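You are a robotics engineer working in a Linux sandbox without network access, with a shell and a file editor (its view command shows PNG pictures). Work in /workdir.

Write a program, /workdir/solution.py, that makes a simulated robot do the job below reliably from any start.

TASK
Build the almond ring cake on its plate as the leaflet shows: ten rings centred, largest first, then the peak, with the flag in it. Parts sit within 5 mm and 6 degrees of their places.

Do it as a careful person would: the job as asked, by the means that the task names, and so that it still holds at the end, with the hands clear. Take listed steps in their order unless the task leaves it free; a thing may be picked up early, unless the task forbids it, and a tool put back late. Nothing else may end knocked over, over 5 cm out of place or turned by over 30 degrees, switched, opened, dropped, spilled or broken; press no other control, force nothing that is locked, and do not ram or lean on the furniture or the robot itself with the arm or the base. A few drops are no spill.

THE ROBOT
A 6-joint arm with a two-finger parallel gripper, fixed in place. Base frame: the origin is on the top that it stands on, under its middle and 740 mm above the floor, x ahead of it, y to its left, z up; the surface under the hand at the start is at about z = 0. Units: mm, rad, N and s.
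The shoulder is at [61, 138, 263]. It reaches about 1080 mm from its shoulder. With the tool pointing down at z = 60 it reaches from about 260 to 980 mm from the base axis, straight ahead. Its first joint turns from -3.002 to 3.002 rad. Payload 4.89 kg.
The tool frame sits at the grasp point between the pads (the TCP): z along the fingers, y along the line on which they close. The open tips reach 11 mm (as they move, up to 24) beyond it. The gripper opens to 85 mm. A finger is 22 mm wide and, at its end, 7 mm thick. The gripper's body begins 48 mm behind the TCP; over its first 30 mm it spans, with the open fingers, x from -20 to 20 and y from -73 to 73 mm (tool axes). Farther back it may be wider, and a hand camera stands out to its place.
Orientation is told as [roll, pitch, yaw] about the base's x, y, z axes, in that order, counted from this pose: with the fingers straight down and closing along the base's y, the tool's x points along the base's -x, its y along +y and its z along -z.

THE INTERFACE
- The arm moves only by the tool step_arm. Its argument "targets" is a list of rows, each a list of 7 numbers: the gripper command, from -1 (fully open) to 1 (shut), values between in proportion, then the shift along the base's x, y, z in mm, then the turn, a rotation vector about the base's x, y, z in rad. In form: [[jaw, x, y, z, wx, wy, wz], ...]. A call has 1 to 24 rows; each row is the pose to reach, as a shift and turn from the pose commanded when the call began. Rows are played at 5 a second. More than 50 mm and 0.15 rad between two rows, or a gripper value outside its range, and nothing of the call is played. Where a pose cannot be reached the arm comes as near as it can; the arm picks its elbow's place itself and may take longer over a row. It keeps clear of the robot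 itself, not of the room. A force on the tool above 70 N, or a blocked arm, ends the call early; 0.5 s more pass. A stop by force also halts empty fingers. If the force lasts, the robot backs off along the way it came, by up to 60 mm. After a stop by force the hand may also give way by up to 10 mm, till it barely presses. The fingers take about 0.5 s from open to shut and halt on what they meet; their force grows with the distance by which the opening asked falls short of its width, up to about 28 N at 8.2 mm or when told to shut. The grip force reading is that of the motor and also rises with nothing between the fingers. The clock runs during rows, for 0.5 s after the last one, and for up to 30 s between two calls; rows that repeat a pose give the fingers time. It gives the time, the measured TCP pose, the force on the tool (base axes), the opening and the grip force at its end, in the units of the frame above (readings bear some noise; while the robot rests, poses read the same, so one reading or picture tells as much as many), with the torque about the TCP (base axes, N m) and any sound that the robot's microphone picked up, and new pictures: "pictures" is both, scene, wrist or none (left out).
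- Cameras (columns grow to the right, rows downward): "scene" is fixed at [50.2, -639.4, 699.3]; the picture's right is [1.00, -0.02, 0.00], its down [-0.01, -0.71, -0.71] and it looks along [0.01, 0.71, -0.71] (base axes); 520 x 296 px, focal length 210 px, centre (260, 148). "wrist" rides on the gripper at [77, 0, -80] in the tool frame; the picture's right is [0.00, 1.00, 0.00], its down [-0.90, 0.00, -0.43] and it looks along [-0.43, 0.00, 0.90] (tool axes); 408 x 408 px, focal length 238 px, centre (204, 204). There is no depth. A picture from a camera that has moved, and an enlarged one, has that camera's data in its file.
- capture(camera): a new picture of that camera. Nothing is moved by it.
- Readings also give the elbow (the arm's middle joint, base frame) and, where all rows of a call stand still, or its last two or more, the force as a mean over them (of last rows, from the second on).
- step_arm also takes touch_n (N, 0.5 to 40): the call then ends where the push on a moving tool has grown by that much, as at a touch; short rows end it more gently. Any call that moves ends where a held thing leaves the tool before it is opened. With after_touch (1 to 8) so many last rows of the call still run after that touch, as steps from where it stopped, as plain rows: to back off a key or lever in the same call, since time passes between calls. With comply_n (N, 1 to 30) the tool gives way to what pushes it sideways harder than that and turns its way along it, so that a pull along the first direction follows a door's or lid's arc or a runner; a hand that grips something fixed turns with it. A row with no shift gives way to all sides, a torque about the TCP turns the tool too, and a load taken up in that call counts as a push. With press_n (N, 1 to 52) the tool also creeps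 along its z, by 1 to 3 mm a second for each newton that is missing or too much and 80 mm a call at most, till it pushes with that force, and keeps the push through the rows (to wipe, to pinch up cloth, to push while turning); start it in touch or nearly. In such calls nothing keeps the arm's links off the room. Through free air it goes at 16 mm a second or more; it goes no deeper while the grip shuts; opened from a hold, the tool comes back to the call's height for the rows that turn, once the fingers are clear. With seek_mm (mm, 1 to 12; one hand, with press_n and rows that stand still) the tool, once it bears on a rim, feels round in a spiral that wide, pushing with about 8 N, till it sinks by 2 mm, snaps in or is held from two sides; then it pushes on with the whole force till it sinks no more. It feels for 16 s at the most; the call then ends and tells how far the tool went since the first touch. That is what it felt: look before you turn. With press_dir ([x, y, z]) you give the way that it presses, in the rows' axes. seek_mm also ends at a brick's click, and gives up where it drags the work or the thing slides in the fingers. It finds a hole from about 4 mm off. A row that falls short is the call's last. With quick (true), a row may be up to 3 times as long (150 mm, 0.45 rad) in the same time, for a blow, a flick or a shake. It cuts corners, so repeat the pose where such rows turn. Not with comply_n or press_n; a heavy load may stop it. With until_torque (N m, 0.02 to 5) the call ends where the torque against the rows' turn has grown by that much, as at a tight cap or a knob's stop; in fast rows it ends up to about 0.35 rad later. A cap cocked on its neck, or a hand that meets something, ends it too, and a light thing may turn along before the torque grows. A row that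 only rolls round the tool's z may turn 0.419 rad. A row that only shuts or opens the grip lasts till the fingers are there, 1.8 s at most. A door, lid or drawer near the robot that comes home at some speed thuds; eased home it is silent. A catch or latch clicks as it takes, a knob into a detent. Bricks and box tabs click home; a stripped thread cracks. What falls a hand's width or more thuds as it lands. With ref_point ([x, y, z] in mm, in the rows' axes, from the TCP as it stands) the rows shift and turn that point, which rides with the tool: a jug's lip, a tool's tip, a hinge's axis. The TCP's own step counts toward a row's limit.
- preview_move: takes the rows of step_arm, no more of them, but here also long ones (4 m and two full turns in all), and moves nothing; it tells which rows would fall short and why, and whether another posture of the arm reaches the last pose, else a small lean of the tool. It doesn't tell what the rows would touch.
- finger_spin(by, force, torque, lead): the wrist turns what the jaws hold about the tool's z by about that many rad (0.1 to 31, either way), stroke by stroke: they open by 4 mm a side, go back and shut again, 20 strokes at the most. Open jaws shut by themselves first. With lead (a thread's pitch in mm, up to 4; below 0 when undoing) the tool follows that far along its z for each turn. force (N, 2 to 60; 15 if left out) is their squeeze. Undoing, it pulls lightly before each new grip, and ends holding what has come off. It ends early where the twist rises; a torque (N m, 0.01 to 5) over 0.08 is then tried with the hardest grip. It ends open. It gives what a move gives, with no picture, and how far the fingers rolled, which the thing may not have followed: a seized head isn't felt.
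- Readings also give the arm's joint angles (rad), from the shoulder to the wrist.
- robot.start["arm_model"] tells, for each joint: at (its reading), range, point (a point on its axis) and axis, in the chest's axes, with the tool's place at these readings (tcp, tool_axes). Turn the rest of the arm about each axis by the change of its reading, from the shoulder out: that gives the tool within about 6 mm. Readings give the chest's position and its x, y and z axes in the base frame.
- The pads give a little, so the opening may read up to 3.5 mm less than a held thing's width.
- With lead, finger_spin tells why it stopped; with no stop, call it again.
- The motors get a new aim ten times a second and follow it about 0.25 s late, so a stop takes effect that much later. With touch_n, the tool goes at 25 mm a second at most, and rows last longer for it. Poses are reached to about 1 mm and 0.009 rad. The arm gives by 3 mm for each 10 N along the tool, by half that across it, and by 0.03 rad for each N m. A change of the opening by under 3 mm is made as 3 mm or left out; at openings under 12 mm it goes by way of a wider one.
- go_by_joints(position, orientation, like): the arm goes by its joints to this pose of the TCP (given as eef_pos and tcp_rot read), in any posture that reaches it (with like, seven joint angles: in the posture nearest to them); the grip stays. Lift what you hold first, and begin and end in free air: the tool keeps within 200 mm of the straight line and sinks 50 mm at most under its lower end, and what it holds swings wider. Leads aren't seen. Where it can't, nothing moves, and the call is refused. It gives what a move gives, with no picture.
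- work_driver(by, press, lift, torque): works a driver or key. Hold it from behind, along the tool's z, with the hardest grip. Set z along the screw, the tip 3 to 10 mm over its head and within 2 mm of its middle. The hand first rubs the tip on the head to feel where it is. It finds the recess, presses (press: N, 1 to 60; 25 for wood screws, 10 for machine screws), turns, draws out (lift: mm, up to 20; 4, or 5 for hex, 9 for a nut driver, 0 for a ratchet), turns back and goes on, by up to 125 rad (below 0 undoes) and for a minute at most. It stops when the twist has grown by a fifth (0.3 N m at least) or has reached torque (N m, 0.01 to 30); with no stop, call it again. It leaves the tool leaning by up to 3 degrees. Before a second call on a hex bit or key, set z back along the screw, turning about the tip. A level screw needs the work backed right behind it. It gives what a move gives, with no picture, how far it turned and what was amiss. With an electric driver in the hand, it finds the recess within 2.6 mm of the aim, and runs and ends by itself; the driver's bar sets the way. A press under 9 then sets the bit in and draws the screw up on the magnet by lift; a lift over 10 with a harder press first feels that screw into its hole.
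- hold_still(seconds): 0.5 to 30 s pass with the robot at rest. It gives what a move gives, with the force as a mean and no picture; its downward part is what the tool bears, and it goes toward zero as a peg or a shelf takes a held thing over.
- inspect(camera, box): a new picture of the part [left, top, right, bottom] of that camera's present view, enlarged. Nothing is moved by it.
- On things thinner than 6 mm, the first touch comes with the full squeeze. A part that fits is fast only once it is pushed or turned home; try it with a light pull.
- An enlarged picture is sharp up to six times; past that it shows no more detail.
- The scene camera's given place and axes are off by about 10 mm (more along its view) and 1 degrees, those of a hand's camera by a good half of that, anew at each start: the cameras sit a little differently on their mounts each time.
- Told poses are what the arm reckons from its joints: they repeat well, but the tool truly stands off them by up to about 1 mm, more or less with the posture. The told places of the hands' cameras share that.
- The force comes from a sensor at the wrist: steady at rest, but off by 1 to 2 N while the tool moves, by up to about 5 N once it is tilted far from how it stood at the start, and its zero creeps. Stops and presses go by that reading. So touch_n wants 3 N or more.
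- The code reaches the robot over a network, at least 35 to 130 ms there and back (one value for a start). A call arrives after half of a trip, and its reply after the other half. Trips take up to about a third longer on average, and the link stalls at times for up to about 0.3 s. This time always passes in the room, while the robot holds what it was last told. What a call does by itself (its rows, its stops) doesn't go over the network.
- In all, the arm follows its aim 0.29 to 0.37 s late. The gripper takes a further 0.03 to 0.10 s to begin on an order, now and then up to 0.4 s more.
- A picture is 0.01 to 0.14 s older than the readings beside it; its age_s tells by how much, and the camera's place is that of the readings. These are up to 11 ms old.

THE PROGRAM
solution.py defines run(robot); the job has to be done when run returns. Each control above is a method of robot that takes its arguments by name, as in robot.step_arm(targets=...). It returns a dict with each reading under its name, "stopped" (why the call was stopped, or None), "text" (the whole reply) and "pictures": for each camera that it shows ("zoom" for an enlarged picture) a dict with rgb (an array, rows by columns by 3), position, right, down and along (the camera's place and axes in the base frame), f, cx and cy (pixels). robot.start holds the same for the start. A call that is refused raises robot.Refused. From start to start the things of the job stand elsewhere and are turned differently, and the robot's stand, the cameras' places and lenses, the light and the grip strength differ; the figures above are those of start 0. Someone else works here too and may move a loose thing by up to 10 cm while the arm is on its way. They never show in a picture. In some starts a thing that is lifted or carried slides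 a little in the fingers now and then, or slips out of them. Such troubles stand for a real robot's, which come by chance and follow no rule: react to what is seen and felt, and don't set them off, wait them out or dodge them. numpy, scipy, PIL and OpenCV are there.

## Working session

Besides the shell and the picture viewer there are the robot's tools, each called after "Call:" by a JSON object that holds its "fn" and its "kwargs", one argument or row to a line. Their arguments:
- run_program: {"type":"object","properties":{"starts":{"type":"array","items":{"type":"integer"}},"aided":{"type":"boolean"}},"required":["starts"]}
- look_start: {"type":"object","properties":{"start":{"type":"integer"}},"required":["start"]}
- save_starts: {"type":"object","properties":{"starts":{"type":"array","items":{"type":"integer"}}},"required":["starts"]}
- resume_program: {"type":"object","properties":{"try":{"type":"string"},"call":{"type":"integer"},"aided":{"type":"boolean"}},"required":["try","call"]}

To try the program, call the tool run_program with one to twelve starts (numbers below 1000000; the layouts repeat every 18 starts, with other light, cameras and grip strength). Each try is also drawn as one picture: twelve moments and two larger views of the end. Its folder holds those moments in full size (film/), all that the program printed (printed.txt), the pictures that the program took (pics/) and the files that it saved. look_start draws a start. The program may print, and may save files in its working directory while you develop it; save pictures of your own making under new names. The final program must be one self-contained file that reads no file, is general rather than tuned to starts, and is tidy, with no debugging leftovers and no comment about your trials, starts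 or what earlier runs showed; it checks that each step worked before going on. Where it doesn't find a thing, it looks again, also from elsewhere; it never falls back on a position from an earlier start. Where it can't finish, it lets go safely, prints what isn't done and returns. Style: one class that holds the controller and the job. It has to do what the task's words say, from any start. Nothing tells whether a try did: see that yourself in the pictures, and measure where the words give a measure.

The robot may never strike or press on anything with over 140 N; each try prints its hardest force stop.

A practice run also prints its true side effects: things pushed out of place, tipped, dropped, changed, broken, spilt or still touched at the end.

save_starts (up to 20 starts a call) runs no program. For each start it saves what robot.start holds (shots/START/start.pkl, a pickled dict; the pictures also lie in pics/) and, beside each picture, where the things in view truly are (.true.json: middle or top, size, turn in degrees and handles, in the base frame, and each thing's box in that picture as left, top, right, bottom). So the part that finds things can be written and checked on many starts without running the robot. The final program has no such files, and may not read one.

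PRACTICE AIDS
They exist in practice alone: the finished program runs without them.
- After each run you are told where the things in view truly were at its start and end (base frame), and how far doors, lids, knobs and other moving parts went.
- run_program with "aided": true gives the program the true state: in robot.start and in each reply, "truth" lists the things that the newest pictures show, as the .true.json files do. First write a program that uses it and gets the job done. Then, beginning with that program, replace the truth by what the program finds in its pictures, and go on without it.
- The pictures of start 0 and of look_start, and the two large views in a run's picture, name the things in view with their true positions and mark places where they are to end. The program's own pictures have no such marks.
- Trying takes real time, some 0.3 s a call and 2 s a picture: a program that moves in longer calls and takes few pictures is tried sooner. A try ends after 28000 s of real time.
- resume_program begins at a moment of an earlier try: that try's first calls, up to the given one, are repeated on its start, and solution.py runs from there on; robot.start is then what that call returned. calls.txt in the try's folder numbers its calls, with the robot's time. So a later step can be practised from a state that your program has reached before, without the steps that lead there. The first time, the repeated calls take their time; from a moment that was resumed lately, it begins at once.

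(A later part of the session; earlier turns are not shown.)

```bash
cd /workdir; cat src/c_eye.py
```

```text
    # ------------------------------------------------------------------ pictures

    def snap(self):
        return self.make_view(self.robot.capture(camera="wrist")["pictures"]["wrist"])

    def make_view(self, picture):
        told = camera_pose(picture)
        rgb = picture["rgb"] * self.gains
        red, green, blue = np.moveaxis(rgb, 2, 0)
        colours = np.dstack([brownness(rgb), red - 2 * green + blue, blue - 1.3 * red,
                             brownness(140 * (rgb / 140) ** 1.7)])
        return Record(told=told, focal=picture["f"], colours=colours, red=red,
                      centre=np.array([picture["cx"], picture["cy"]]) - 0.5,
                      hand=told @ self.hand_in_camera, opening=self.reading["opening"])

    def camera(self, view):
        return view.told @ self.mount

    def project(self, view, points):
        seen = local(self.camera(view), points)
        return seen[..., :2] / np.maximum(seen[..., 2:], 1.0) * view.focal + view.centre

    def unproject(self, view, pixel, height):
        camera = self.camera(view)
        ray = camera[:3, :3] @ np.append((np.asarray(pixel) - view.centre) / view.focal, 1)
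        return camera[:3, 3] + ray * (height - camera[2, 3]) / min(ray[2], -0.05)

    def mask(self, view, hulls):
        """A picture that is zero within the hulls of point sets, and one elsewhere."""
        free = np.ones(view.red.shape, np.float32)
        for points in hulls:
            pixels = np.clip(self.project(view, points), -9999, 9999).astype(np.int32)
            cv2.fillConvexPoly(free, cv2.convexHull(pixels), 0)
        return free

    def free_of_hand(self, view):
        return self.mask(view, [carry_over(view.hand, box) for box in hand_boxes(view.opening)])

    def table_colours(self, view):
        """The view's colours without the hand and the leaflet's drawings."""
        free = self.free_of_hand(view)
        if self.leaflet is not None:
            sheet = grid((-LEAFLET_HALF, LEAFLET_HALF), [0], [0])
            sheet = carry_over(self.leaflet, np.vstack([sheet, sheet + LEAFLET_LENGTH * LEAFLET_SLOPE]))
            if local(self.camera(view), sheet)[:, 2].min() > 10:
                free *= self.mask(view, [sheet])
        return view.colours * free[..., None]

    def plan_view(self, view, image, corner, size, cell, height):
        """The image as it would lie on a level plane, in cells counted from a corner."""
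        xs, ys = np.meshgrid(np.arange(size) * cell + corner[0], np.arange(size) * cell + corner[1])
        return sample(image, self.project(view, np.dstack([xs, ys, np.full(xs.shape, height)])))

    def viewpoint(self, target, distance, yaw, lean, side):
        """A clear tool pose that has the target in plain sight, turned as nearly as can be as asked."""
        heading = np.arctan2(*(target - self.arm.base)[1::-1])
        choices = sorted(itertools.product((0, 0.4, -0.4, 0.9, -0.9, 1.5, -1.5), (0, 0.15, 0.3, 0.45, 0.6),
                                           (0, 50, 120)), key=lambda c: abs(c[0]) + 3 * c[1] + c[2] / 40)
        hands = []
        for turn, outward, farther in choices:
            hand = spin(heading, -outward) @ spin(yaw + turn, lean + SIGHT_UPRIGHT, side) @ TOOL_DOWN
            hand[:3, 3] = target - hand[:3, :3] @ (CAMERA_AT + (distance + farther) * CLEAR_SIGHT)
            hands.append(hand)
        return next((hand for hand, room in zip(hands, self.clearance(hands)) if room > 22), None)

    def look(self, *sights):
        """Pictures for (target, distance, yaw, lean, side), as far as the arm gets to take them."""
        views = []
        for sight in sights:
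            hand = self.viewpoint(*sight)
            way = None if hand is None else self.route(self.hand, hand)
            if way is not None:
                self.play(way)
                views.append(self.snap())
        return views

    # ------------------------------------------------------------------ fitting outlines

    def stands_out(self, part, eye, points, channels):
        """Which lines of sight pass by the other baked parts, and do not end under the plate."""
        free = np.ones(len(points), bool)
        sight = unit(points - eye)
        if part is not self.plate:
            top = self.plate.pose[:3, 3] - eye
            crossings = sight * top[2] / np.minimum(sight[:, 2:], -0.01)
            free = (points[:, 2] > PLATE_TOP - 4) | (np.linalg.norm(crossings - top, axis=1) > PLATE_RADIUS)
        for other in self.things(but=part) + [self.held] * (self.held not in (None, part)):
            middle = other.pose[:3, 3] + RING_HEIGHT / 2 * UP - eye
            depths = sight @ middle
            near = free & (channels != RED) & (middle @ middle - depths ** 2 < (other.radius + 8) ** 2)
            if other is not self.plate and near.any():
                depths = depths[near, None] + np.arange(-other.radius - 8, other.radius + 8, 3.0)
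                probes = eye + sight[near, None] * depths[..., None]
                free[near] = (part_distance(other, probes, exact=True) > (other is self.flag)).all(1)
        return free

    def edges(self, view, part, frame, reach):
        """Seeks the part's outline in a view, up to reach on either side of where frame puts it."""
        eye = self.camera(view)[:3, 3]
        model, normals, channels = outline(part, local(frame, eye))
        points, normals = carry_over(frame, model), normals @ frame[:3, :3].T
        pixel = max(local(self.camera(view), frame[:3, 3])[2], 40) / view.focal
        half = int(np.ceil(max(reach / pixel, 1.5) * 2))
        offsets = np.arange(-half - 6, half + 7) * pixel / 2
        pixels = self.project(view, points[:, None] + normals[:, None] * offsets[:, None])
        free = sample(self.free_of_hand(view), pixels) > 0.99
        rows = np.arange(len(points))
        values = sample(view.colours, pixels)[rows, :, channels]
        if part.kind in ("ring", "peak"):
            values = ndimage.grey_closing(values, (1, int(3.0 / pixel) | 1))      # fills in the icing
        if part is self.plate:
            width = max(2.0, 2.4 / pixel)
            drop = -ndimage.gaussian_filter1d(values, width, axis=1, order=2) * width ** 2
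            plain = drop > 4.5
        else:
            drop = -ndimage.gaussian_filter1d(values, 1.5, axis=1, order=1) * 5
            plain = (drop > 14) & (np.roll(ndimage.maximum_filter1d(values, 5, axis=1), 3, axis=1) > 40)
        usable = ndimage.minimum_filter1d(free, 9, axis=1)
        seen = usable[:, half + 6].copy()
        seen[seen] = self.stands_out(part, eye, (points + 2.5 * pixel * normals)[seen], channels[seen])
        crest = (drop >= np.roll(drop, 1, axis=1)) & (drop >= np.roll(drop, -1, axis=1))
        strength = np.where(usable & crest & plain, drop, 0)
        strength *= 1 - 0.5 * (offsets / offsets[-7]) ** 2
        best = strength[:, 6:-6].argmax(1) + 6
        before, at, after = (drop[rows, best + shift] for shift in (-1, 0, 1))
        fine = np.clip((before - after) / (2 * np.minimum(before - 2 * at + after, -1e-6)), -0.5, 0.5)
        found = seen & (strength[rows, best] > 0)
        places = points + normals * (offsets[best] + fine * pixel / 2)[:, None]
        return Record(model=model[found], normals=normals[found], places=places[found], pixel=pixel,
                      seen=seen.sum())

    @staticmethod
    def misses(edges, frame):
        return ((edges.places - carry_over(frame, edges.model)) * edges.normals).sum(1)

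    def agreement(self, part, view, frame):
        """How many outline points a view could show, and how many of them it does show."""
        edges = self.edges(view, part, frame, 2.0)
        slack = 0.6 * edges.pixel + (0.9 if part is self.peak else 0.45)      # icing frays the peak's outline
        return edges.seen, (abs(self.misses(edges, frame)) < slack).sum()

    def fit(self, part, views, start, reach, doubt):
        """The pose near start that fits the views best, and how much of its outline they bear out.

        A held part moves about the pinch, in the tool's axes, and looks squashed between the pads.
        """
        pivot, prior, firmness = pose(start[:3, 3]), np.zeros(7), np.maximum(doubt, 1e-5) ** -2.0
        if part is self.held:
            pivot = views[0].hand @ pose((tip_reach(views[0].opening) - 5) * UP)
            prior[6] = 3 * doubt[6]
        elif part is not self.flag:
            pivot, firmness[5] = start, 1e10        # a turn about a round part's axis does not show
        state = prior.copy()

        def placed(squash):
            change = np.diag([1, 1 - squash, 1, 1]) @ pose(state[:3], state[3:6])
            return pivot @ change @ np.linalg.inv(pivot) @ start

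        for span in (reach, reach * 0.6, max(reach * 0.3, 2.0), 2.0):
            found = [self.edges(view, part, placed(state[6]), span) for view in views]
            for _ in range(3):
                frame = placed(state[6])
                matrix, vector = np.diag(firmness), (prior - state) * firmness
                for edges in found:
                    misses, normals = self.misses(edges, frame), edges.normals @ pivot[:3, :3]
                    arms = local(pivot, carry_over(frame, edges.model)) - state[:3]
                    slopes = np.column_stack([normals, np.cross(arms, normals), -(arms * normals)[:, 1]])
                    scale = 0.2 * span + 0.3 * edges.pixel
                    weights = 0.1 / scale ** 2 / (1 + (misses / scale) ** 2)
                    matrix += slopes.T @ (slopes * weights[:, None])
                    vector += slopes.T @ (misses * weights)
                state += np.linalg.solve(matrix, vector)
        seen, met = np.sum([self.agreement(part, view, placed(state[6])) for view in views], axis=0)
        return Record(pose=placed(0.0), seen=seen, share=met / max(seen, 40))

    def settle(self, part, views, start, reach):
        """Fits a part at rest. A round one is taken to lie level unless a tilt fits clearly better."""
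        if len(views) < 2:
            return self.fit(part, views, start, reach, LEVEL)
        if part is self.flag:
            return self.fit(part, views, start, reach, ANYHOW)
        flat = self.fit(part, views, righted(start), reach, FLAT)
        if part is self.plate or self.convincing(part, flat):
            return flat
        tilted = self.fit(part, views, start, reach, ANYHOW)
        return tilted if tilted.share > flat.share + 0.1 else flat

    def convincing(self, part, fit):
        """Whether a fit leaves no need to try others. A round part on its seat can only lie level."""
        on_seat = part is not self.flag and np.linalg.norm(fit.pose[:3, 3] - self.seat(part)) < 6
        return fit.share > (SURE if on_seat and fit.seen > 60 else CERTAIN)

    def has_slid(self, before, after):
        """Whether the held part's markings have left the pixels that they had in an earlier view."""
        part, cover = self.held, np.zeros(before.red.shape, np.float32)
        centres = carry_over(before.hand @ self.hold, part.body[:, :3])
        radii = (part.body[:, 3] + 1) * before.focal / local(self.camera(before), centres)[:, 2].clip(30)
        for pixel, radius in zip(self.project(before, centres).astype(int).tolist(), radii):
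            cv2.circle(cover, pixel, int(radius), 1, -1)
        marks = []
        for view in (before, after):
            tint = view.colours[..., RED if part is self.flag else BAKED].clip(0) / (view.red + 20)
            marks.append(cv2.morphologyEx(cv2.GaussianBlur(tint, (0, 0), 0.7), cv2.MORPH_BLACKHAT,
                                          np.ones((15, 15) if part is self.flag else (7, 7), np.uint8)))
        marked = (marks[0] > 0.2) & (cover * self.free_of_hand(before) > 0)
        return np.minimum(marks[1][marked] / marks[0][marked], 1).sum() < 0.58 * marked.sum()

    # ------------------------------------------------------------------ finding things

    def round_guesses(self, part, view, height):
        """Places on a level where the view shows something like this round part."""
        cell, eye = 2.0, self.camera(view)[:3, 3]
        size = int(2.3 * max(eye[2] - height, 20) / cell)
        corner = self.unproject(view, view.centre * (1, 0.7), height)[:2] - size * cell / 2
        plate = part.kind == "plate"
        image = self.table_colours(view)[..., BLUE if plate else BAKED]
        plan = self.plan_view(view, image, corner, size, cell, height + (0 if plate else 9))
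        inner, outer = -20 if part is self.peak else part.radius - RING_WALL, part.radius
        if plate:
            plan = 5 * np.clip(cv2.morphologyEx(plan, cv2.MORPH_TOPHAT, np.ones((5, 5), np.uint8)), 0, 30)
            inner, outer = PLATE_LINE - 3, PLATE_LINE + 3
        steps = np.arange(-(outer // cell) - 6, outer // cell + 7) * cell
        radius = np.hypot(*np.meshgrid(steps, steps))
        on = (radius >= inner) & (radius <= outer)
        off = (radius >= inner - 9) & (radius <= outer + 9) & ((radius < inner - 2) | (radius > outer + 2))
        response = cv2.filter2D(plan, -1, on / on.sum() - off / off.sum())
        guesses = []
        for _ in range(3):
            row, column = np.unravel_index(response.argmax(), response.shape)
            if response[row, column] < 18:
                break
            guesses.append(pose((corner[0] + column * cell, corner[1] + row * cell, height)))
            cv2.circle(response, (int(column), int(row)), 8, 0, -1)
        return guesses

    def flag_guesses(self, view, views, heights):
        """Poses, lying or standing, that put the flag's cloth on a red patch of one of the views."""
        red = cv2.GaussianBlur(self.table_colours(view)[..., RED], (0, 0), 1.0)
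        patches = cv2.morphologyEx((red > 55).astype(np.uint8), cv2.MORPH_CLOSE, np.ones((9, 9), np.uint8))
        _, _, stats, middles = cv2.connectedComponentsWithStats(patches)
        largest = np.argsort(-stats[1:, cv2.CC_STAT_AREA])[:3] + 1
        attitudes = [(0, 0)] + list(itertools.product((-np.pi / 2, np.pi / 2), (-0.4, 0, 0.4)))
        turns = np.array([spin(yaw, 0, tip) @ spin(roll)
                          for yaw in np.radians(range(0, 360, 8)) for tip, roll in attitudes])
        marks = ((RED, 1, grid((7, 21, 29), [0], (19, 34))),
                 (RED, -1, np.vstack([grid([14], [0], (19, 26.5, 34)), grid((7, 25), [0], (10, 26.5, 43))])),
                 (BAKED, 1, grid([0], [0], (-20, -13, -3, 3))),
                 (BAKED, -0.5, grid((-8, 8), [0], (-20, -14))))
        images = [cv2.GaussianBlur(each.colours, (0, 0), 1.0) for each in views]
        scored = []
        for middle, height in itertools.product(middles[largest], heights):
            frames = turns.copy()
            frames[:, :3, 3] = self.unproject(view, middle, height) - turns[:, :3, :3] @ CLOTH_MIDDLE
            score = np.where(frames[:, 2, 3] > 0, 0.0, -np.inf)
            for (channel, sign, points), (each, image) in itertools.product(marks, zip(views, images)):
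                places = points @ frames[:, :3, :3].transpose(0, 2, 1) + frames[:, None, :3, 3]
                score += sign * np.clip(sample(image, self.project(each, places))[..., channel], 0, 150).mean(1)
            scored += [(score[index], frames[index]) for index in np.argsort(-score)[:2]]
        return [frame for _, frame in sorted(scored, key=lambda pair: -pair[0])[:3]]

    def showing(self, views, frame):
        """Those of the views whose picture takes in a place."""
        return [view for view in views
                if (abs(self.project(view, frame[:3, 3]) - view.centre) < view.centre).all()]

    def spot(self, part, views, levels=(BOARD_TOP,)):
        """Fits for a part that lies on one of the levels or near its last place, the best first."""
        guesses = [] if part.pose is None else [part.pose]
        for view in views:
            if part.kind == "flag":
                heights = [level + up for level in levels for up in (-4, 4, 14)]
                heights.append(HOLDER_TOP + BEAD_HALF + CLOTH_MIDDLE[2])
                heights += [carry_over(frame, CLOTH_MIDDLE)[2] for frame in guesses[:1]]
                guesses += self.flag_guesses(view, views, heights)
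                continue
            for guess in (guess for level in levels for guess in self.round_guesses(part, view, level)):
                if all(np.linalg.norm(guess[:3, 3] - other[:3, 3]) > 5 for other in guesses):
                    guesses.append(guess)
        fits = []
        for guess in guesses:
            showing = self.showing(views, guess)
            if showing:
                fits.append(self.settle(part, showing, guess, 4.0 if part is self.flag else 8.0))
        return sorted((fit for fit in fits if self.possible(part, fit.pose)), key=lambda fit: -fit.share)

    def possible(self, part, frame):
        """Whether a part could be there without sinking into the table, the plate or the cake."""
        if part is self.plate:
            return True
        body = carry_over(frame, part.body[:, :3])
        gaps = [part_distance(other, body, exact=True) for other in [self.plate] + self.parts[:self.level]
                if other is not part]
        return (np.min(gaps + [body[:, 2]], axis=0) - part.body[:, 3]).min() > -4.5

    def find_leaflet(self, views):
        """Finds the leaflet by its rows of brown drawings between blank gutters."""
        cell, size, pad = 7.0, 290, 45
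        corner = np.array([-450.0, -1015.0])
        images = [cv2.GaussianBlur(np.clip(view.colours[..., BAKED], 0, 70), (0, 0), 1.5) for view in views]
        plans = {way: [self.plan_view(view, image, corner, size, cell, way * LEAFLET_SLOPE[2])
                       for view, image in zip(views, images)] for way in LEAFLET_DRAWINGS}
        masks = {way: [self.plan_view(view, self.free_of_hand(view), corner, size, cell, way * LEAFLET_SLOPE[2])
                       for view in views] for way in LEAFLET_DRAWINGS}

        def shifted(plan, shift):
            column, row = np.round(shift[:2] / cell).astype(int) + pad
            return plan[..., row:row + size - 2 * pad, column:column + size - 2 * pad]

        inks = {way: np.array(plans[way]) * masks[way] for way in plans}
        blanks = {way: np.where(np.array(masks[way]) > 0.99, plans[way], 70).astype(np.float32) for way in plans}
        best, leaflet = 0.0, None
        for yaw in np.radians(np.arange(0, 360, 2.5)):
            turn, score = spin(yaw)[:3, :3], 0.0
            gutter = turn[:, 0] * LEAFLET_GUTTER
            for way, xs in LEAFLET_DRAWINGS.items():
                for x in xs:
                    place = turn @ (way * LEAFLET_SLOPE + (x, 0, 0))
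                    blank = np.maximum(shifted(blanks[way], place - gutter), shifted(blanks[way], place + gutter))
                    score = score + np.maximum((shifted(inks[way], place) - blank).max(0), 0)
            if score.max() > best:
                row, column = np.unravel_index(score.argmax(), score.shape)
                foot = corner + (np.array([column, row]) + pad) * cell
                best, leaflet = score.max(), pose((*foot, 0)) @ spin(yaw)
        return leaflet if best > 15 * sum(len(xs) for xs in LEAFLET_DRAWINGS.values()) else None

    def holes(self, views, middle, reach):
        """Places on a level round a point, and how much they look like a hole in something brown."""
        cell, size = 0.5, int(4 * reach)
        disc = cv2.getStructuringElement(cv2.MORPH_ELLIPSE, (21, 21))
        corner, darkness = middle[:2] - reach, np.inf
        for view in views:
            red, baked = (self.plan_view(view, image, corner, size, cell, middle[2])
                          for image in (view.red, view.colours[..., BAKED].copy()))
            around, brown = (cv2.morphologyEx(plan, cv2.MORPH_CLOSE, disc) for plan in (red, baked))
            depth = (brown > 20) * (around - red) / (around + 10)
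            darkness = np.minimum(darkness, cv2.GaussianBlur(depth, (0, 0), 3))
        xs, ys = np.meshgrid(np.arange(size) * cell + corner[0], np.arange(size) * cell + corner[1])
        return np.dstack([xs, ys, np.full(xs.shape, middle[2])]).reshape(-1, 3), darkness.ravel()

    def find_holder(self, views):
        """Notes the flag's wooden holder, known by its black hole, if it stands near the flag."""
        places, darkness = self.holes(views, np.append(self.flag.pose[:2, 3], HOLDER_TOP), 70)
        darkness[self.distance_from_things(places - 10 * UP) < HOLDER_RADIUS - 1] = 0
        if darkness.max() > HOLE:
            wall = spokes(14) * (HOLDER_RADIUS - 2.5) + places[darkness.argmax()]
            self.holder = balls(np.vstack([wall - depth * UP for depth in (2, 7, 12)]), 3.0)

    def find_mouth(self, view):
        """Brings the peak's place up to date by its hole; tells whether the view shows that."""
        mouth = carry_over(self.peak.pose, (PEAK_HEIGHT - 0.5) * UP)
        places, darkness = self.holes([view], mouth, 16)
        darkness[np.linalg.norm(places - mouth, axis=1) > 5] = 0
        if darkness.max() > HOLE:
            self.peak.pose = pose(places[darkness.argmax()] - mouth) @ self.peak.pose
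        return darkness.max() > HOLE

    def calibrate(self, views):
        """Finds the camera's mount, and the plate, from views of the plate; tells how well they agree."""
        self.mount = np.eye(4)
        starts = [self.spot(self.plate, [view], PLATE_TOP + np.arange(-24, 25, 8)) for view in views]
        if not all(starts):
            return 0.0
        # The plate's thin inner line looks like the broad one of a plate that stands lower.
        starts = [max(fits, key=lambda fit: fit.share + fit.pose[2, 3] / 200).pose for fits in starts]
        origin = np.append(starts[0][:2, 3], PLATE_TOP)
        starts = [np.linalg.inv(view.told) @ start for view, start in zip(views, starts)]
        doubt = np.array([100, 100, 1.5, 6, 6, 10, 0.015, 0.015, 0.015])
        state = np.zeros(9)
        for scale in (10.0, 3.0, 1.5, 0.5, 0.3):
            matrix, vector = np.diag(doubt ** -2), -state / doubt ** 2
            frame = pose(origin + state[:3])
            for view, start in zip(views, starts):
                camera = self.camera(view)
                edges = self.edges(view, self.plate, camera @ start if scale > 1 else frame, 2.5)
                misses, normals = self.misses(edges, frame), edges.normals @ camera[:3, :3]
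                slopes = np.hstack([edges.normals, -normals, -np.cross(local(camera, edges.places), normals)])
                weights = 0.3 / (1 + (misses / scale) ** 2) / min(scale, 0.5) ** 2
                matrix += slopes.T @ (slopes * weights[:, None])
                vector += slopes.T @ (misses * weights)
            state += np.linalg.solve(matrix, vector)
            self.mount = pose(state[3:6], state[6:])
        self.plate.pose = pose(origin + state[:3])
        counts = np.array([self.agreement(self.plate, view, self.plate.pose) for view in views])
        return np.sort(counts[:, 1] / np.maximum(counts[:, 0], 50))[1]       # one view may be too faint
```

```bash
cd /workdir; sed -n 1,330p src/d_job.py
```

```text
    # ------------------------------------------------------------------ the first look, the leaflet

    def overview(self, places, swing=0.0):
        """Pictures of the work top from high up."""
        return self.look(*[(self.arm.base * (1, 1, 0) + spin(heading + swing)[:3, 0] * distance, 560, yaw, 0, 0)
                           for heading, distance, yaw in places])

    def survey(self):
        """Finds leaflet and plate, calibrates the camera, makes room for the arm, finds the parts."""
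        self.clear_hand()
        self.gauge_grip()
        views = []
        for swing in (0.0, 0.3, 0.6):
            views += self.overview(AHEAD, swing)
            leaflet = self.find_leaflet(views)
            plates = [fit for fit in self.spot(self.plate, views, [PLATE_TOP]) if fit.share > LIKELY]
            if plates and leaflet is not None:
                break
        else:
            raise LookupError("the plate or the leaflet is not to be seen")
        self.note_leaflet(leaflet)
        self.plate.pose = pose((*plates[0].pose[:2, 3], PLATE_TOP))
        well_measured = self.measure_plate(0.0) > 6
        self.recheck_leaflet(views, 0.0)
        self.leaflet_home = self.leaflet
        views = self.make_room() or views
        if not (well_measured or any(self.measure_plate(turn) for turn in (0.0, 0.3, -0.3))):
            raise LookupError("the pictures of the plate do not agree")
        self.take_stock(views + self.overview(TO_THE_RIGHT), self.parts)
        self.first_places = [part.pose[:3, 3].copy() for part in self.things()
                             if part.kind == "ring" and tilt_of(part.pose) < 0.1]

    def measure_plate(self, turn):
        """Calibrates the camera on the plate; tells from how many views, or zero if they disagree."""
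        views = self.look(*[(self.plate.pose[:3, 3] + (0, aside, 0), distance, yaw + turn, lean, side)
                            for aside, distance, yaw, lean, side in CALIBRATION])
        if len(views) > 4 and self.calibrate(views) > SURE:
            return len(views)
        self.mount = np.eye(4)
        return 0

    def recheck_leaflet(self, views, slack):
        leaflet = self.find_leaflet(views)
        if leaflet is not None and np.linalg.norm((leaflet - self.leaflet)[:3, 3]) > slack:
            self.note_leaflet(leaflet)

    def shift_leaflet(self, by):
        """Takes the leaflet by its top edge, moves it along itself just off the table, and looks."""
        edge = self.leaflet @ pose(LEAFLET_LENGTH * LEAFLET_SLOPE) @ spin(0, 0, -np.pi / 6)
        way, back = pose(by * self.leaflet[:3, 0]), pose((0, 0, -70))
        grips = np.array([edge @ spin(0, lean) @ spin(turn) @ TOOL_DOWN
                          for lean in (0, 0.2, -0.2, 0.4, -0.4, 0.6, -0.6) for turn in (0, np.pi)])
        grips = grips[np.min([self.clearance(hands @ back, 60) for hands in (grips, way @ grips)], 0) > 15]
        grips = grips[self.posture(grips).able & self.posture(way @ grips).able]
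        if not len(grips):
            raise LookupError("the leaflet is in the arm's way and cannot be taken")
        grip = grips[abs(self.posture(grips[:2]).angles[:, 3]).argmin()]
        self.opening = 60.0
        self.travel(grip @ back)
        if not self.move(grip, 5.0, 4.0):
            self.set_opening(0, 4)
            self.move(pose(3 * UP) @ grip, 2.0)
            self.move(pose(3 * UP) @ way @ grip, 5.0, 6.0)
            self.move(pose(-3 * UP) @ self.hand, 1.5, 4.0)
            self.note_leaflet(pose((self.hand - grip)[:3, 3] * (1, 1, 0)) @ self.leaflet)
            self.set_opening(60.0, 4)
        self.move(self.hand @ back, 12.0)
        self.opening = FULLY_OPEN
        views = self.overview(AHEAD)
        self.recheck_leaflet(views, 15.0)
        return views

    def make_room(self):
        """Moves the leaflet out of the shoulder's sweep; gives the pictures taken after that."""
        views = []
        for _ in range(3):
            if self.least_swing <= -np.pi:
                break
            views = self.shift_leaflet(min(range(-300, 301, 3), key=lambda by: (
                self.swing_limit(self.leaflet @ pose((by, 0, 0)), 12.0), abs(by))))
        return views

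    def put_leaflet_back(self):
        for _ in range(3):
            by = local(self.leaflet, self.leaflet_home[:3, 3])[0]
            if abs(by) < 20:
                break
            self.shift_leaflet(by)

    # ------------------------------------------------------------------ keeping track of the parts

    def seat(self, part):
        """The point where a part belongs."""
        return self.plate.pose[:3, 3] + part.seat * UP

    def seated(self, part, slack, lean):
        off = part.pose[:3, 3] - self.seat(part)
        return np.hypot(off[0], off[1]) < slack and abs(off[2]) < 3.5 and tilt_of(part.pose) < lean

    def planted(self):
        """Whether the flag's pin is in the peak."""
        tip = local(self.peak.pose, carry_over(self.flag.pose, PIN_END * UP))
        return np.hypot(tip[0], tip[1]) < 5 and 0 < tip[2] < 18 and tilt_of(self.flag.pose) < 0.35

    def on_plate(self, frame, beyond=0.0):
        return np.linalg.norm((frame - self.plate.pose)[:2, 3]) < PLATE_RADIUS + beyond

    def cake_top(self):
        return self.plate.pose[2, 3] + self.level * RING_HEIGHT

    def loose(self):
        return [part for part in self.parts[self.level:] if part is not self.held]

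    def take_stock(self, views, parts):
        """Notes where the views show the parts; each place goes to the part that fits it best."""
        finds = [(fit, part) for part in parts for fit in self.spot(part, views) if fit.share > LIKELY]
        taken = []
        for fit, part in sorted(finds, key=lambda find: -find[0].share):
            rivals = [other for other in taken if other is part or self.flag not in (part, other)
                      and np.linalg.norm((other.pose - fit.pose)[:3, 3]) < 12]
            if not rivals:
                part.pose = fit.pose
                taken.append(part)

    def levels(self, part):
        """The heights on which a part may lie."""
        heights = {BOARD_TOP, PLATE_TOP, max(round(part.pose[2, 3]), 0)}
        if self.on_plate(part.pose, 100):
            heights |= {round(self.cake_top()), round(self.cake_top() - RING_HEIGHT)}
        return sorted(heights)

    def search(self, part, views):
        """The best fit for a part: at its last place, else anywhere in the views, else leaning."""
        fits = [self.settle(part, views, part.pose, 5.0)]
        fits[0].share *= self.possible(part, fits[0].pose)
        if fits[0].share < CERTAIN and part is self.flag and self.on_plate(part.pose):
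            perch = pose(carry_over(self.peak.pose, (PEAK_HEIGHT + BEAD_HALF) * UP))
            fits += [self.settle(part, views, perch @ spin(yaw, 0.06), 4.0)
                     for yaw in np.radians(range(0, 360, 10))]
        if not any(self.convincing(part, fit) for fit in fits):
            fits += self.spot(part, views, self.levels(part))
        best = max(fits, key=lambda fit: fit.share)
        if best.share > 0.25 and part is not self.flag and not self.convincing(part, best):
            starts = [righted(best.pose) @ pose(part.radius * tilt / 2 * UP, tilt * axis)
                      for axis in spokes(6) for tilt in (0.25, 0.55)]
            fits = [self.fit(part, views, start, 8.0, ANYHOW) for start in starts]
            fits = [fit for fit in fits if fit.share > best.share + 0.1 and self.possible(part, fit.pose)]
            best = max([best] + fits, key=lambda fit: fit.share)
        return best

    def close_look(self, part, yaw):
        """Measures a part near its last known place; tells whether it is there."""
        for _ in range(3):
            target = carry_over(part.pose, 10 * UP)
            leans = ((0, 0.6), (0, 0), (0, -0.6)) if self.on_plate(part.pose) else ((0, 0.5), (0, 0))
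            if part is self.flag and tilt_of(part.pose) < LYING:
                leans = ALL_SIDES
            views = self.look(*[(target, 150 + 1.5 * part.radius, yaw, *lean) for lean in leans])
            if len(views) < 2:
                return False
            found = self.search(part, views)
            if found.share < SURE:
                return False
            moved = np.linalg.norm((found.pose - part.pose)[:3, 3]) > 25
            part.pose = found.pose
            if not moved:
                if part is self.flag or not self.seated(part, 5.0, UPRIGHT):
                    self.check_neighbours(part, views)
                return True
        return False

    def check_neighbours(self, part, views):
        """Brings up to date the places of the loose parts round a part, and of what bears the flag."""
        missing = []
        for other in self.loose() + [self.peak] * (self.parts[self.level] is self.flag):
            showing = [] if other is part or other.pose is None else self.showing(views, other.pose)
            if showing:
                found = self.settle(other, showing, other.pose, 6.0)
                if found.share > SURE and found.seen > 40:
                    other.pose = found.pose
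                elif found.seen > 60 and other in self.loose():
                    missing.append(other)
        self.take_stock(views, missing)
        if part is self.flag and not self.on_plate(part.pose):
            self.find_holder(views)

    def locate(self, part):
        """Finds a part: where it was, else round that place, else anywhere on the work top."""
        for attempt, yaw in enumerate((0.0, 1.2, -1.2, 0.0, 0.6)):
            if attempt == 1 and part.pose is not None:
                views = self.look(*[(part.pose[:3, 3], 400, yaw, 0.0, side) for side in (0.4, -0.4)])
                fits = self.spot(part, views, self.levels(part))
                if fits and fits[0].share > LIKELY:
                    part.pose = fits[0].pose
            elif attempt > 1 or part.pose is None:
                self.take_stock(self.overview(AHEAD + TO_THE_RIGHT, 0.2 * yaw), self.loose())
            if part.pose is not None and self.close_look(part, yaw):
                return
        raise LookupError(f"the {part.name} is not to be found")

    def inspect_cake(self):
        """Looks at the cake from all sides; goes back to the first part that is out of its place."""
        target = self.plate.pose[:3, 3] + self.level * RING_HEIGHT / 2 * UP
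        views = self.look(*[(target, 300, 0.0, *lean) for lean in ALL_SIDES])
        plates = [fit for fit in self.spot(self.plate, views, [PLATE_TOP]) if fit.share > SURE]
        if not plates:
            raise RuntimeError("the plate is not to be seen")
        shift = (plates[0].pose - self.plate.pose)[:3, 3] * (1, 1, 0)
        for part in [self.plate] + self.parts[:self.level]:
            part.pose = pose(shift) @ part.pose
        for level, part in reversed(list(enumerate(self.parts[:self.level]))):
            on_top = level == self.level - 1
            if on_top:
                found = self.settle(part, views, part.pose, 6.0)
            else:
                found = self.fit(part, views, part.pose, 6.0, LEVEL)
            if found.share > (SURE if on_top else LIKELY):
                part.pose = found.pose
            if not self.seated(part, 4.6, 0.1) or (on_top and found.share < SURE):
                self.level = level
        self.cake_in_doubt = False

    def lying_on(self, part):
        """The loose part that has to come off this one first, or else the part itself."""
        body = carry_over(part.pose, part.body[:, :3])
        for other in self.loose():
            if other is not part and other.pose is not None:
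                higher = carry_over(other.pose, other.body[:, :3])[:, 2].mean() > body[:, 2].mean() + 1
                touching = (part_distance(other, body) < part.body[:, 3] + 3).any()
                if higher and touching and part_distance(other, body + 10 * UP).min() < part.body[:, 3].max() - 5:
                    return self.lying_on(other)
        return part

    # ------------------------------------------------------------------ taking a part

    def round_grips(self, part):
        """Large rings are taken by the wall, small ones and the peak across."""
        if part.radius >= 40:
            hole = np.sqrt((part.radius - RING_WALL) ** 2 - (FINGER_WIDTH / 2) ** 2)
            width, play = part.radius - hole, 14
            offsets = (part.radius - width / 2, width / 2 - part.radius)
        else:
            width, play, offsets = 2 * part.radius, 18, (0,)
        for yaw, offset, tilt in itertools.product(np.radians(range(0, 360, 15)), offsets, TILTS):
            frame = part.pose @ spin(yaw) @ pose((0, offset, 8))
            for depth in (5.5, 3.0):
                yield Record(hand=pinch(frame, tilt, width, depth), width=width,
                             opening=min(width + play, FULLY_OPEN), cost=3 * abs(tilt) + 5.5 - depth)

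    def flag_grips(self, flag):
        """The flag is taken by its bead: across the pole if it lies, beside the cloth if it stands."""
        lying = tilt_of(flag.pose) > LYING
        along, width = flag.pose[:3, 2 if lying else 0], 2 * BEAD_RADIUS
        shifts = (0, -5, 5, -9) if lying else (0,)
        for turn, skew, tilt, play, shift in itertools.product((0, np.pi), (0, 0.15, -0.15), TILTS,
                                                               (14, 8), shifts):
            if abs(shift) * abs(tilt) < 3.7 and (shift <= 0 or abs(tilt) > 0.3):      # off the cloth
                frame = pose(flag.pose[:3, 3] + shift * along) @ spin(np.arctan2(along[1], along[0]))
                hand = pinch(frame @ spin(turn + skew), tilt, width, 4.8)
                cloth_hides_pin = not lying and hand[:3, 0] @ along > 0
                yield Record(hand=hand, width=width, opening=width + play,
                             cost=3 * abs(tilt) + 6 * abs(skew) + 0.1 * (14 - play) + 0.3 * abs(shift)
                             + 0.5 * cloth_hides_pin)

    def makeshift_grips(self, flag):
        """A lying flag whose bead is hemmed in is taken by the pin or end to end, to be laid aside."""
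        ends = carry_over(flag.pose, [PIN_END * UP, POLE_END * UP])
        heading = np.arctan2(flag.pose[1, 2], flag.pose[0, 2])
        pin = pose(carry_over(flag.pose, (PIN_END + 6.5) * UP))
        middle = pose((*ends.mean(0)[:2], ends[:, 2].min()))
        for turn in (heading, heading + np.pi):
            for tilt in TILTS:
                hand = pinch(pin @ spin(turn), tilt, 2 * POLE_RADIUS, 2.5)
                x, _, z = local(hand, flag.pose[:3, 3])
                if np.hypot(max(abs(x) - FINGER_WIDTH / 2, 0), max(z - tip_reach(0), 0)) > BEAD_HALF + 1.5:
                    yield Record(hand=hand, width=2 * POLE_RADIUS, opening=18.0, cost=3 + 3 * abs(tilt))
            for shift, depth in itertools.product((0, -6, 6), (4.0, 1.5)):
                hand = pinch(middle @ spin(turn + np.pi / 2) @ pose((shift, 0, 0)), 0.0, POLE_END - PIN_END, depth)
                yield Record(hand=hand, width=POLE_END - PIN_END, opening=POLE_END - PIN_END + 10,
                             cost=7 + 0.1 * abs(shift) - 0.5 * depth)

    def choose_grip(self, part):
        """The grip with the most room for fingers and arm, and from which the part can be seated."""
        grips = list(self.flag_grips(part) if part is self.flag else self.round_grips(part))
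        if part is self.flag and tilt_of(part.pose) > LYING:
            grips += self.makeshift_grips(part)
        hands = np.array([grip.hand for grip in grips])
        wide = max(grip.opening for grip in grips)
        arm_room = np.minimum(self.clearance(hands, wide, at_work=True),
                              self.clearance(pose(HOVER * UP) @ hands, wide, at_work=True))
        twists = self.posture(hands).angles[:, 3]
        floor = min((carry_over(part.pose, part.body[:, :3])[:, 2] - part.body[:, 3]).min(), BOARD_TOP)
        snags, choices = np.vstack([self.holder, self.snags]), []
        for grip, room, twist in zip(grips, arm_room, twists):
            if room < 4:
                continue
            fingers = finger_balls(grip.opening)
            centres = carry_over(grip.hand, fingers[:, :3])
            way = centres + np.array([0, 6, 12, 19, 26])[:, None, None] * UP
            gap = (self.distance_from_things(way, but=part) - fingers[:, 3]).min()
            if gap > -1 and (centres[:, 2] - fingers[:, 3]).min() > floor:
                gaps = np.linalg.norm(way[..., None, :] - snags[:, :3], axis=-1) - snags[:, 3] - fingers[:, 3:]
                gap = gaps.min(initial=gap)
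                grip.hold = np.linalg.inv(grip.hand) @ part.pose
                grip.cost += (0.15 * abs(twist) + 3 * max(1 - gap / 10, 0) ** 2 + 2 * max(2 - gap, 0)
                              + 2 * max(1 - room / 45, 0) ** 2)
                choices.append(grip)
        if not choices:
            raise RuntimeError(f"there is no room to grip the {part.name}")
        choices = sorted(choices, key=lambda grip: grip.cost)
        direct = (grip for grip in choices if grip.cost < choices[0].cost + 4 and self.can_seat(part, grip.hold))
        return next(direct, choices[0]) if part is self.flag is self.parts[self.level] else choices[0]

    def can_seat(self, part, hold):
        """Whether a part, held so, can be set in its place; the flag with the camera above the peak."""
        if part is self.flag and (end_to_end(hold) or headroom(hold) > 9.5 or local(hold, CAMERA_AT)[2] < 0):
            return False
        return self.setting(pose(self.seat(part)), hold) is not None

    def pick(self, part):
        grip = self.choose_grip(part)
        self.opening = grip.opening
        self.travel(pose(HOVER * UP) @ grip.hand)
        if part is not self.flag or tilt_of(part.pose) > LYING:
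            found = self.fit(part, [self.snap()], part.pose, 6.0, LEVEL)
            moved = np.linalg.norm((found.pose - part.pose)[:3, 3]) > 3
            if found.seen > 40 and (found.share < LIKELY or moved):
                raise RuntimeError(f"the {part.name} has moved")
        if self.lower(grip.hand) > 2.0:
```

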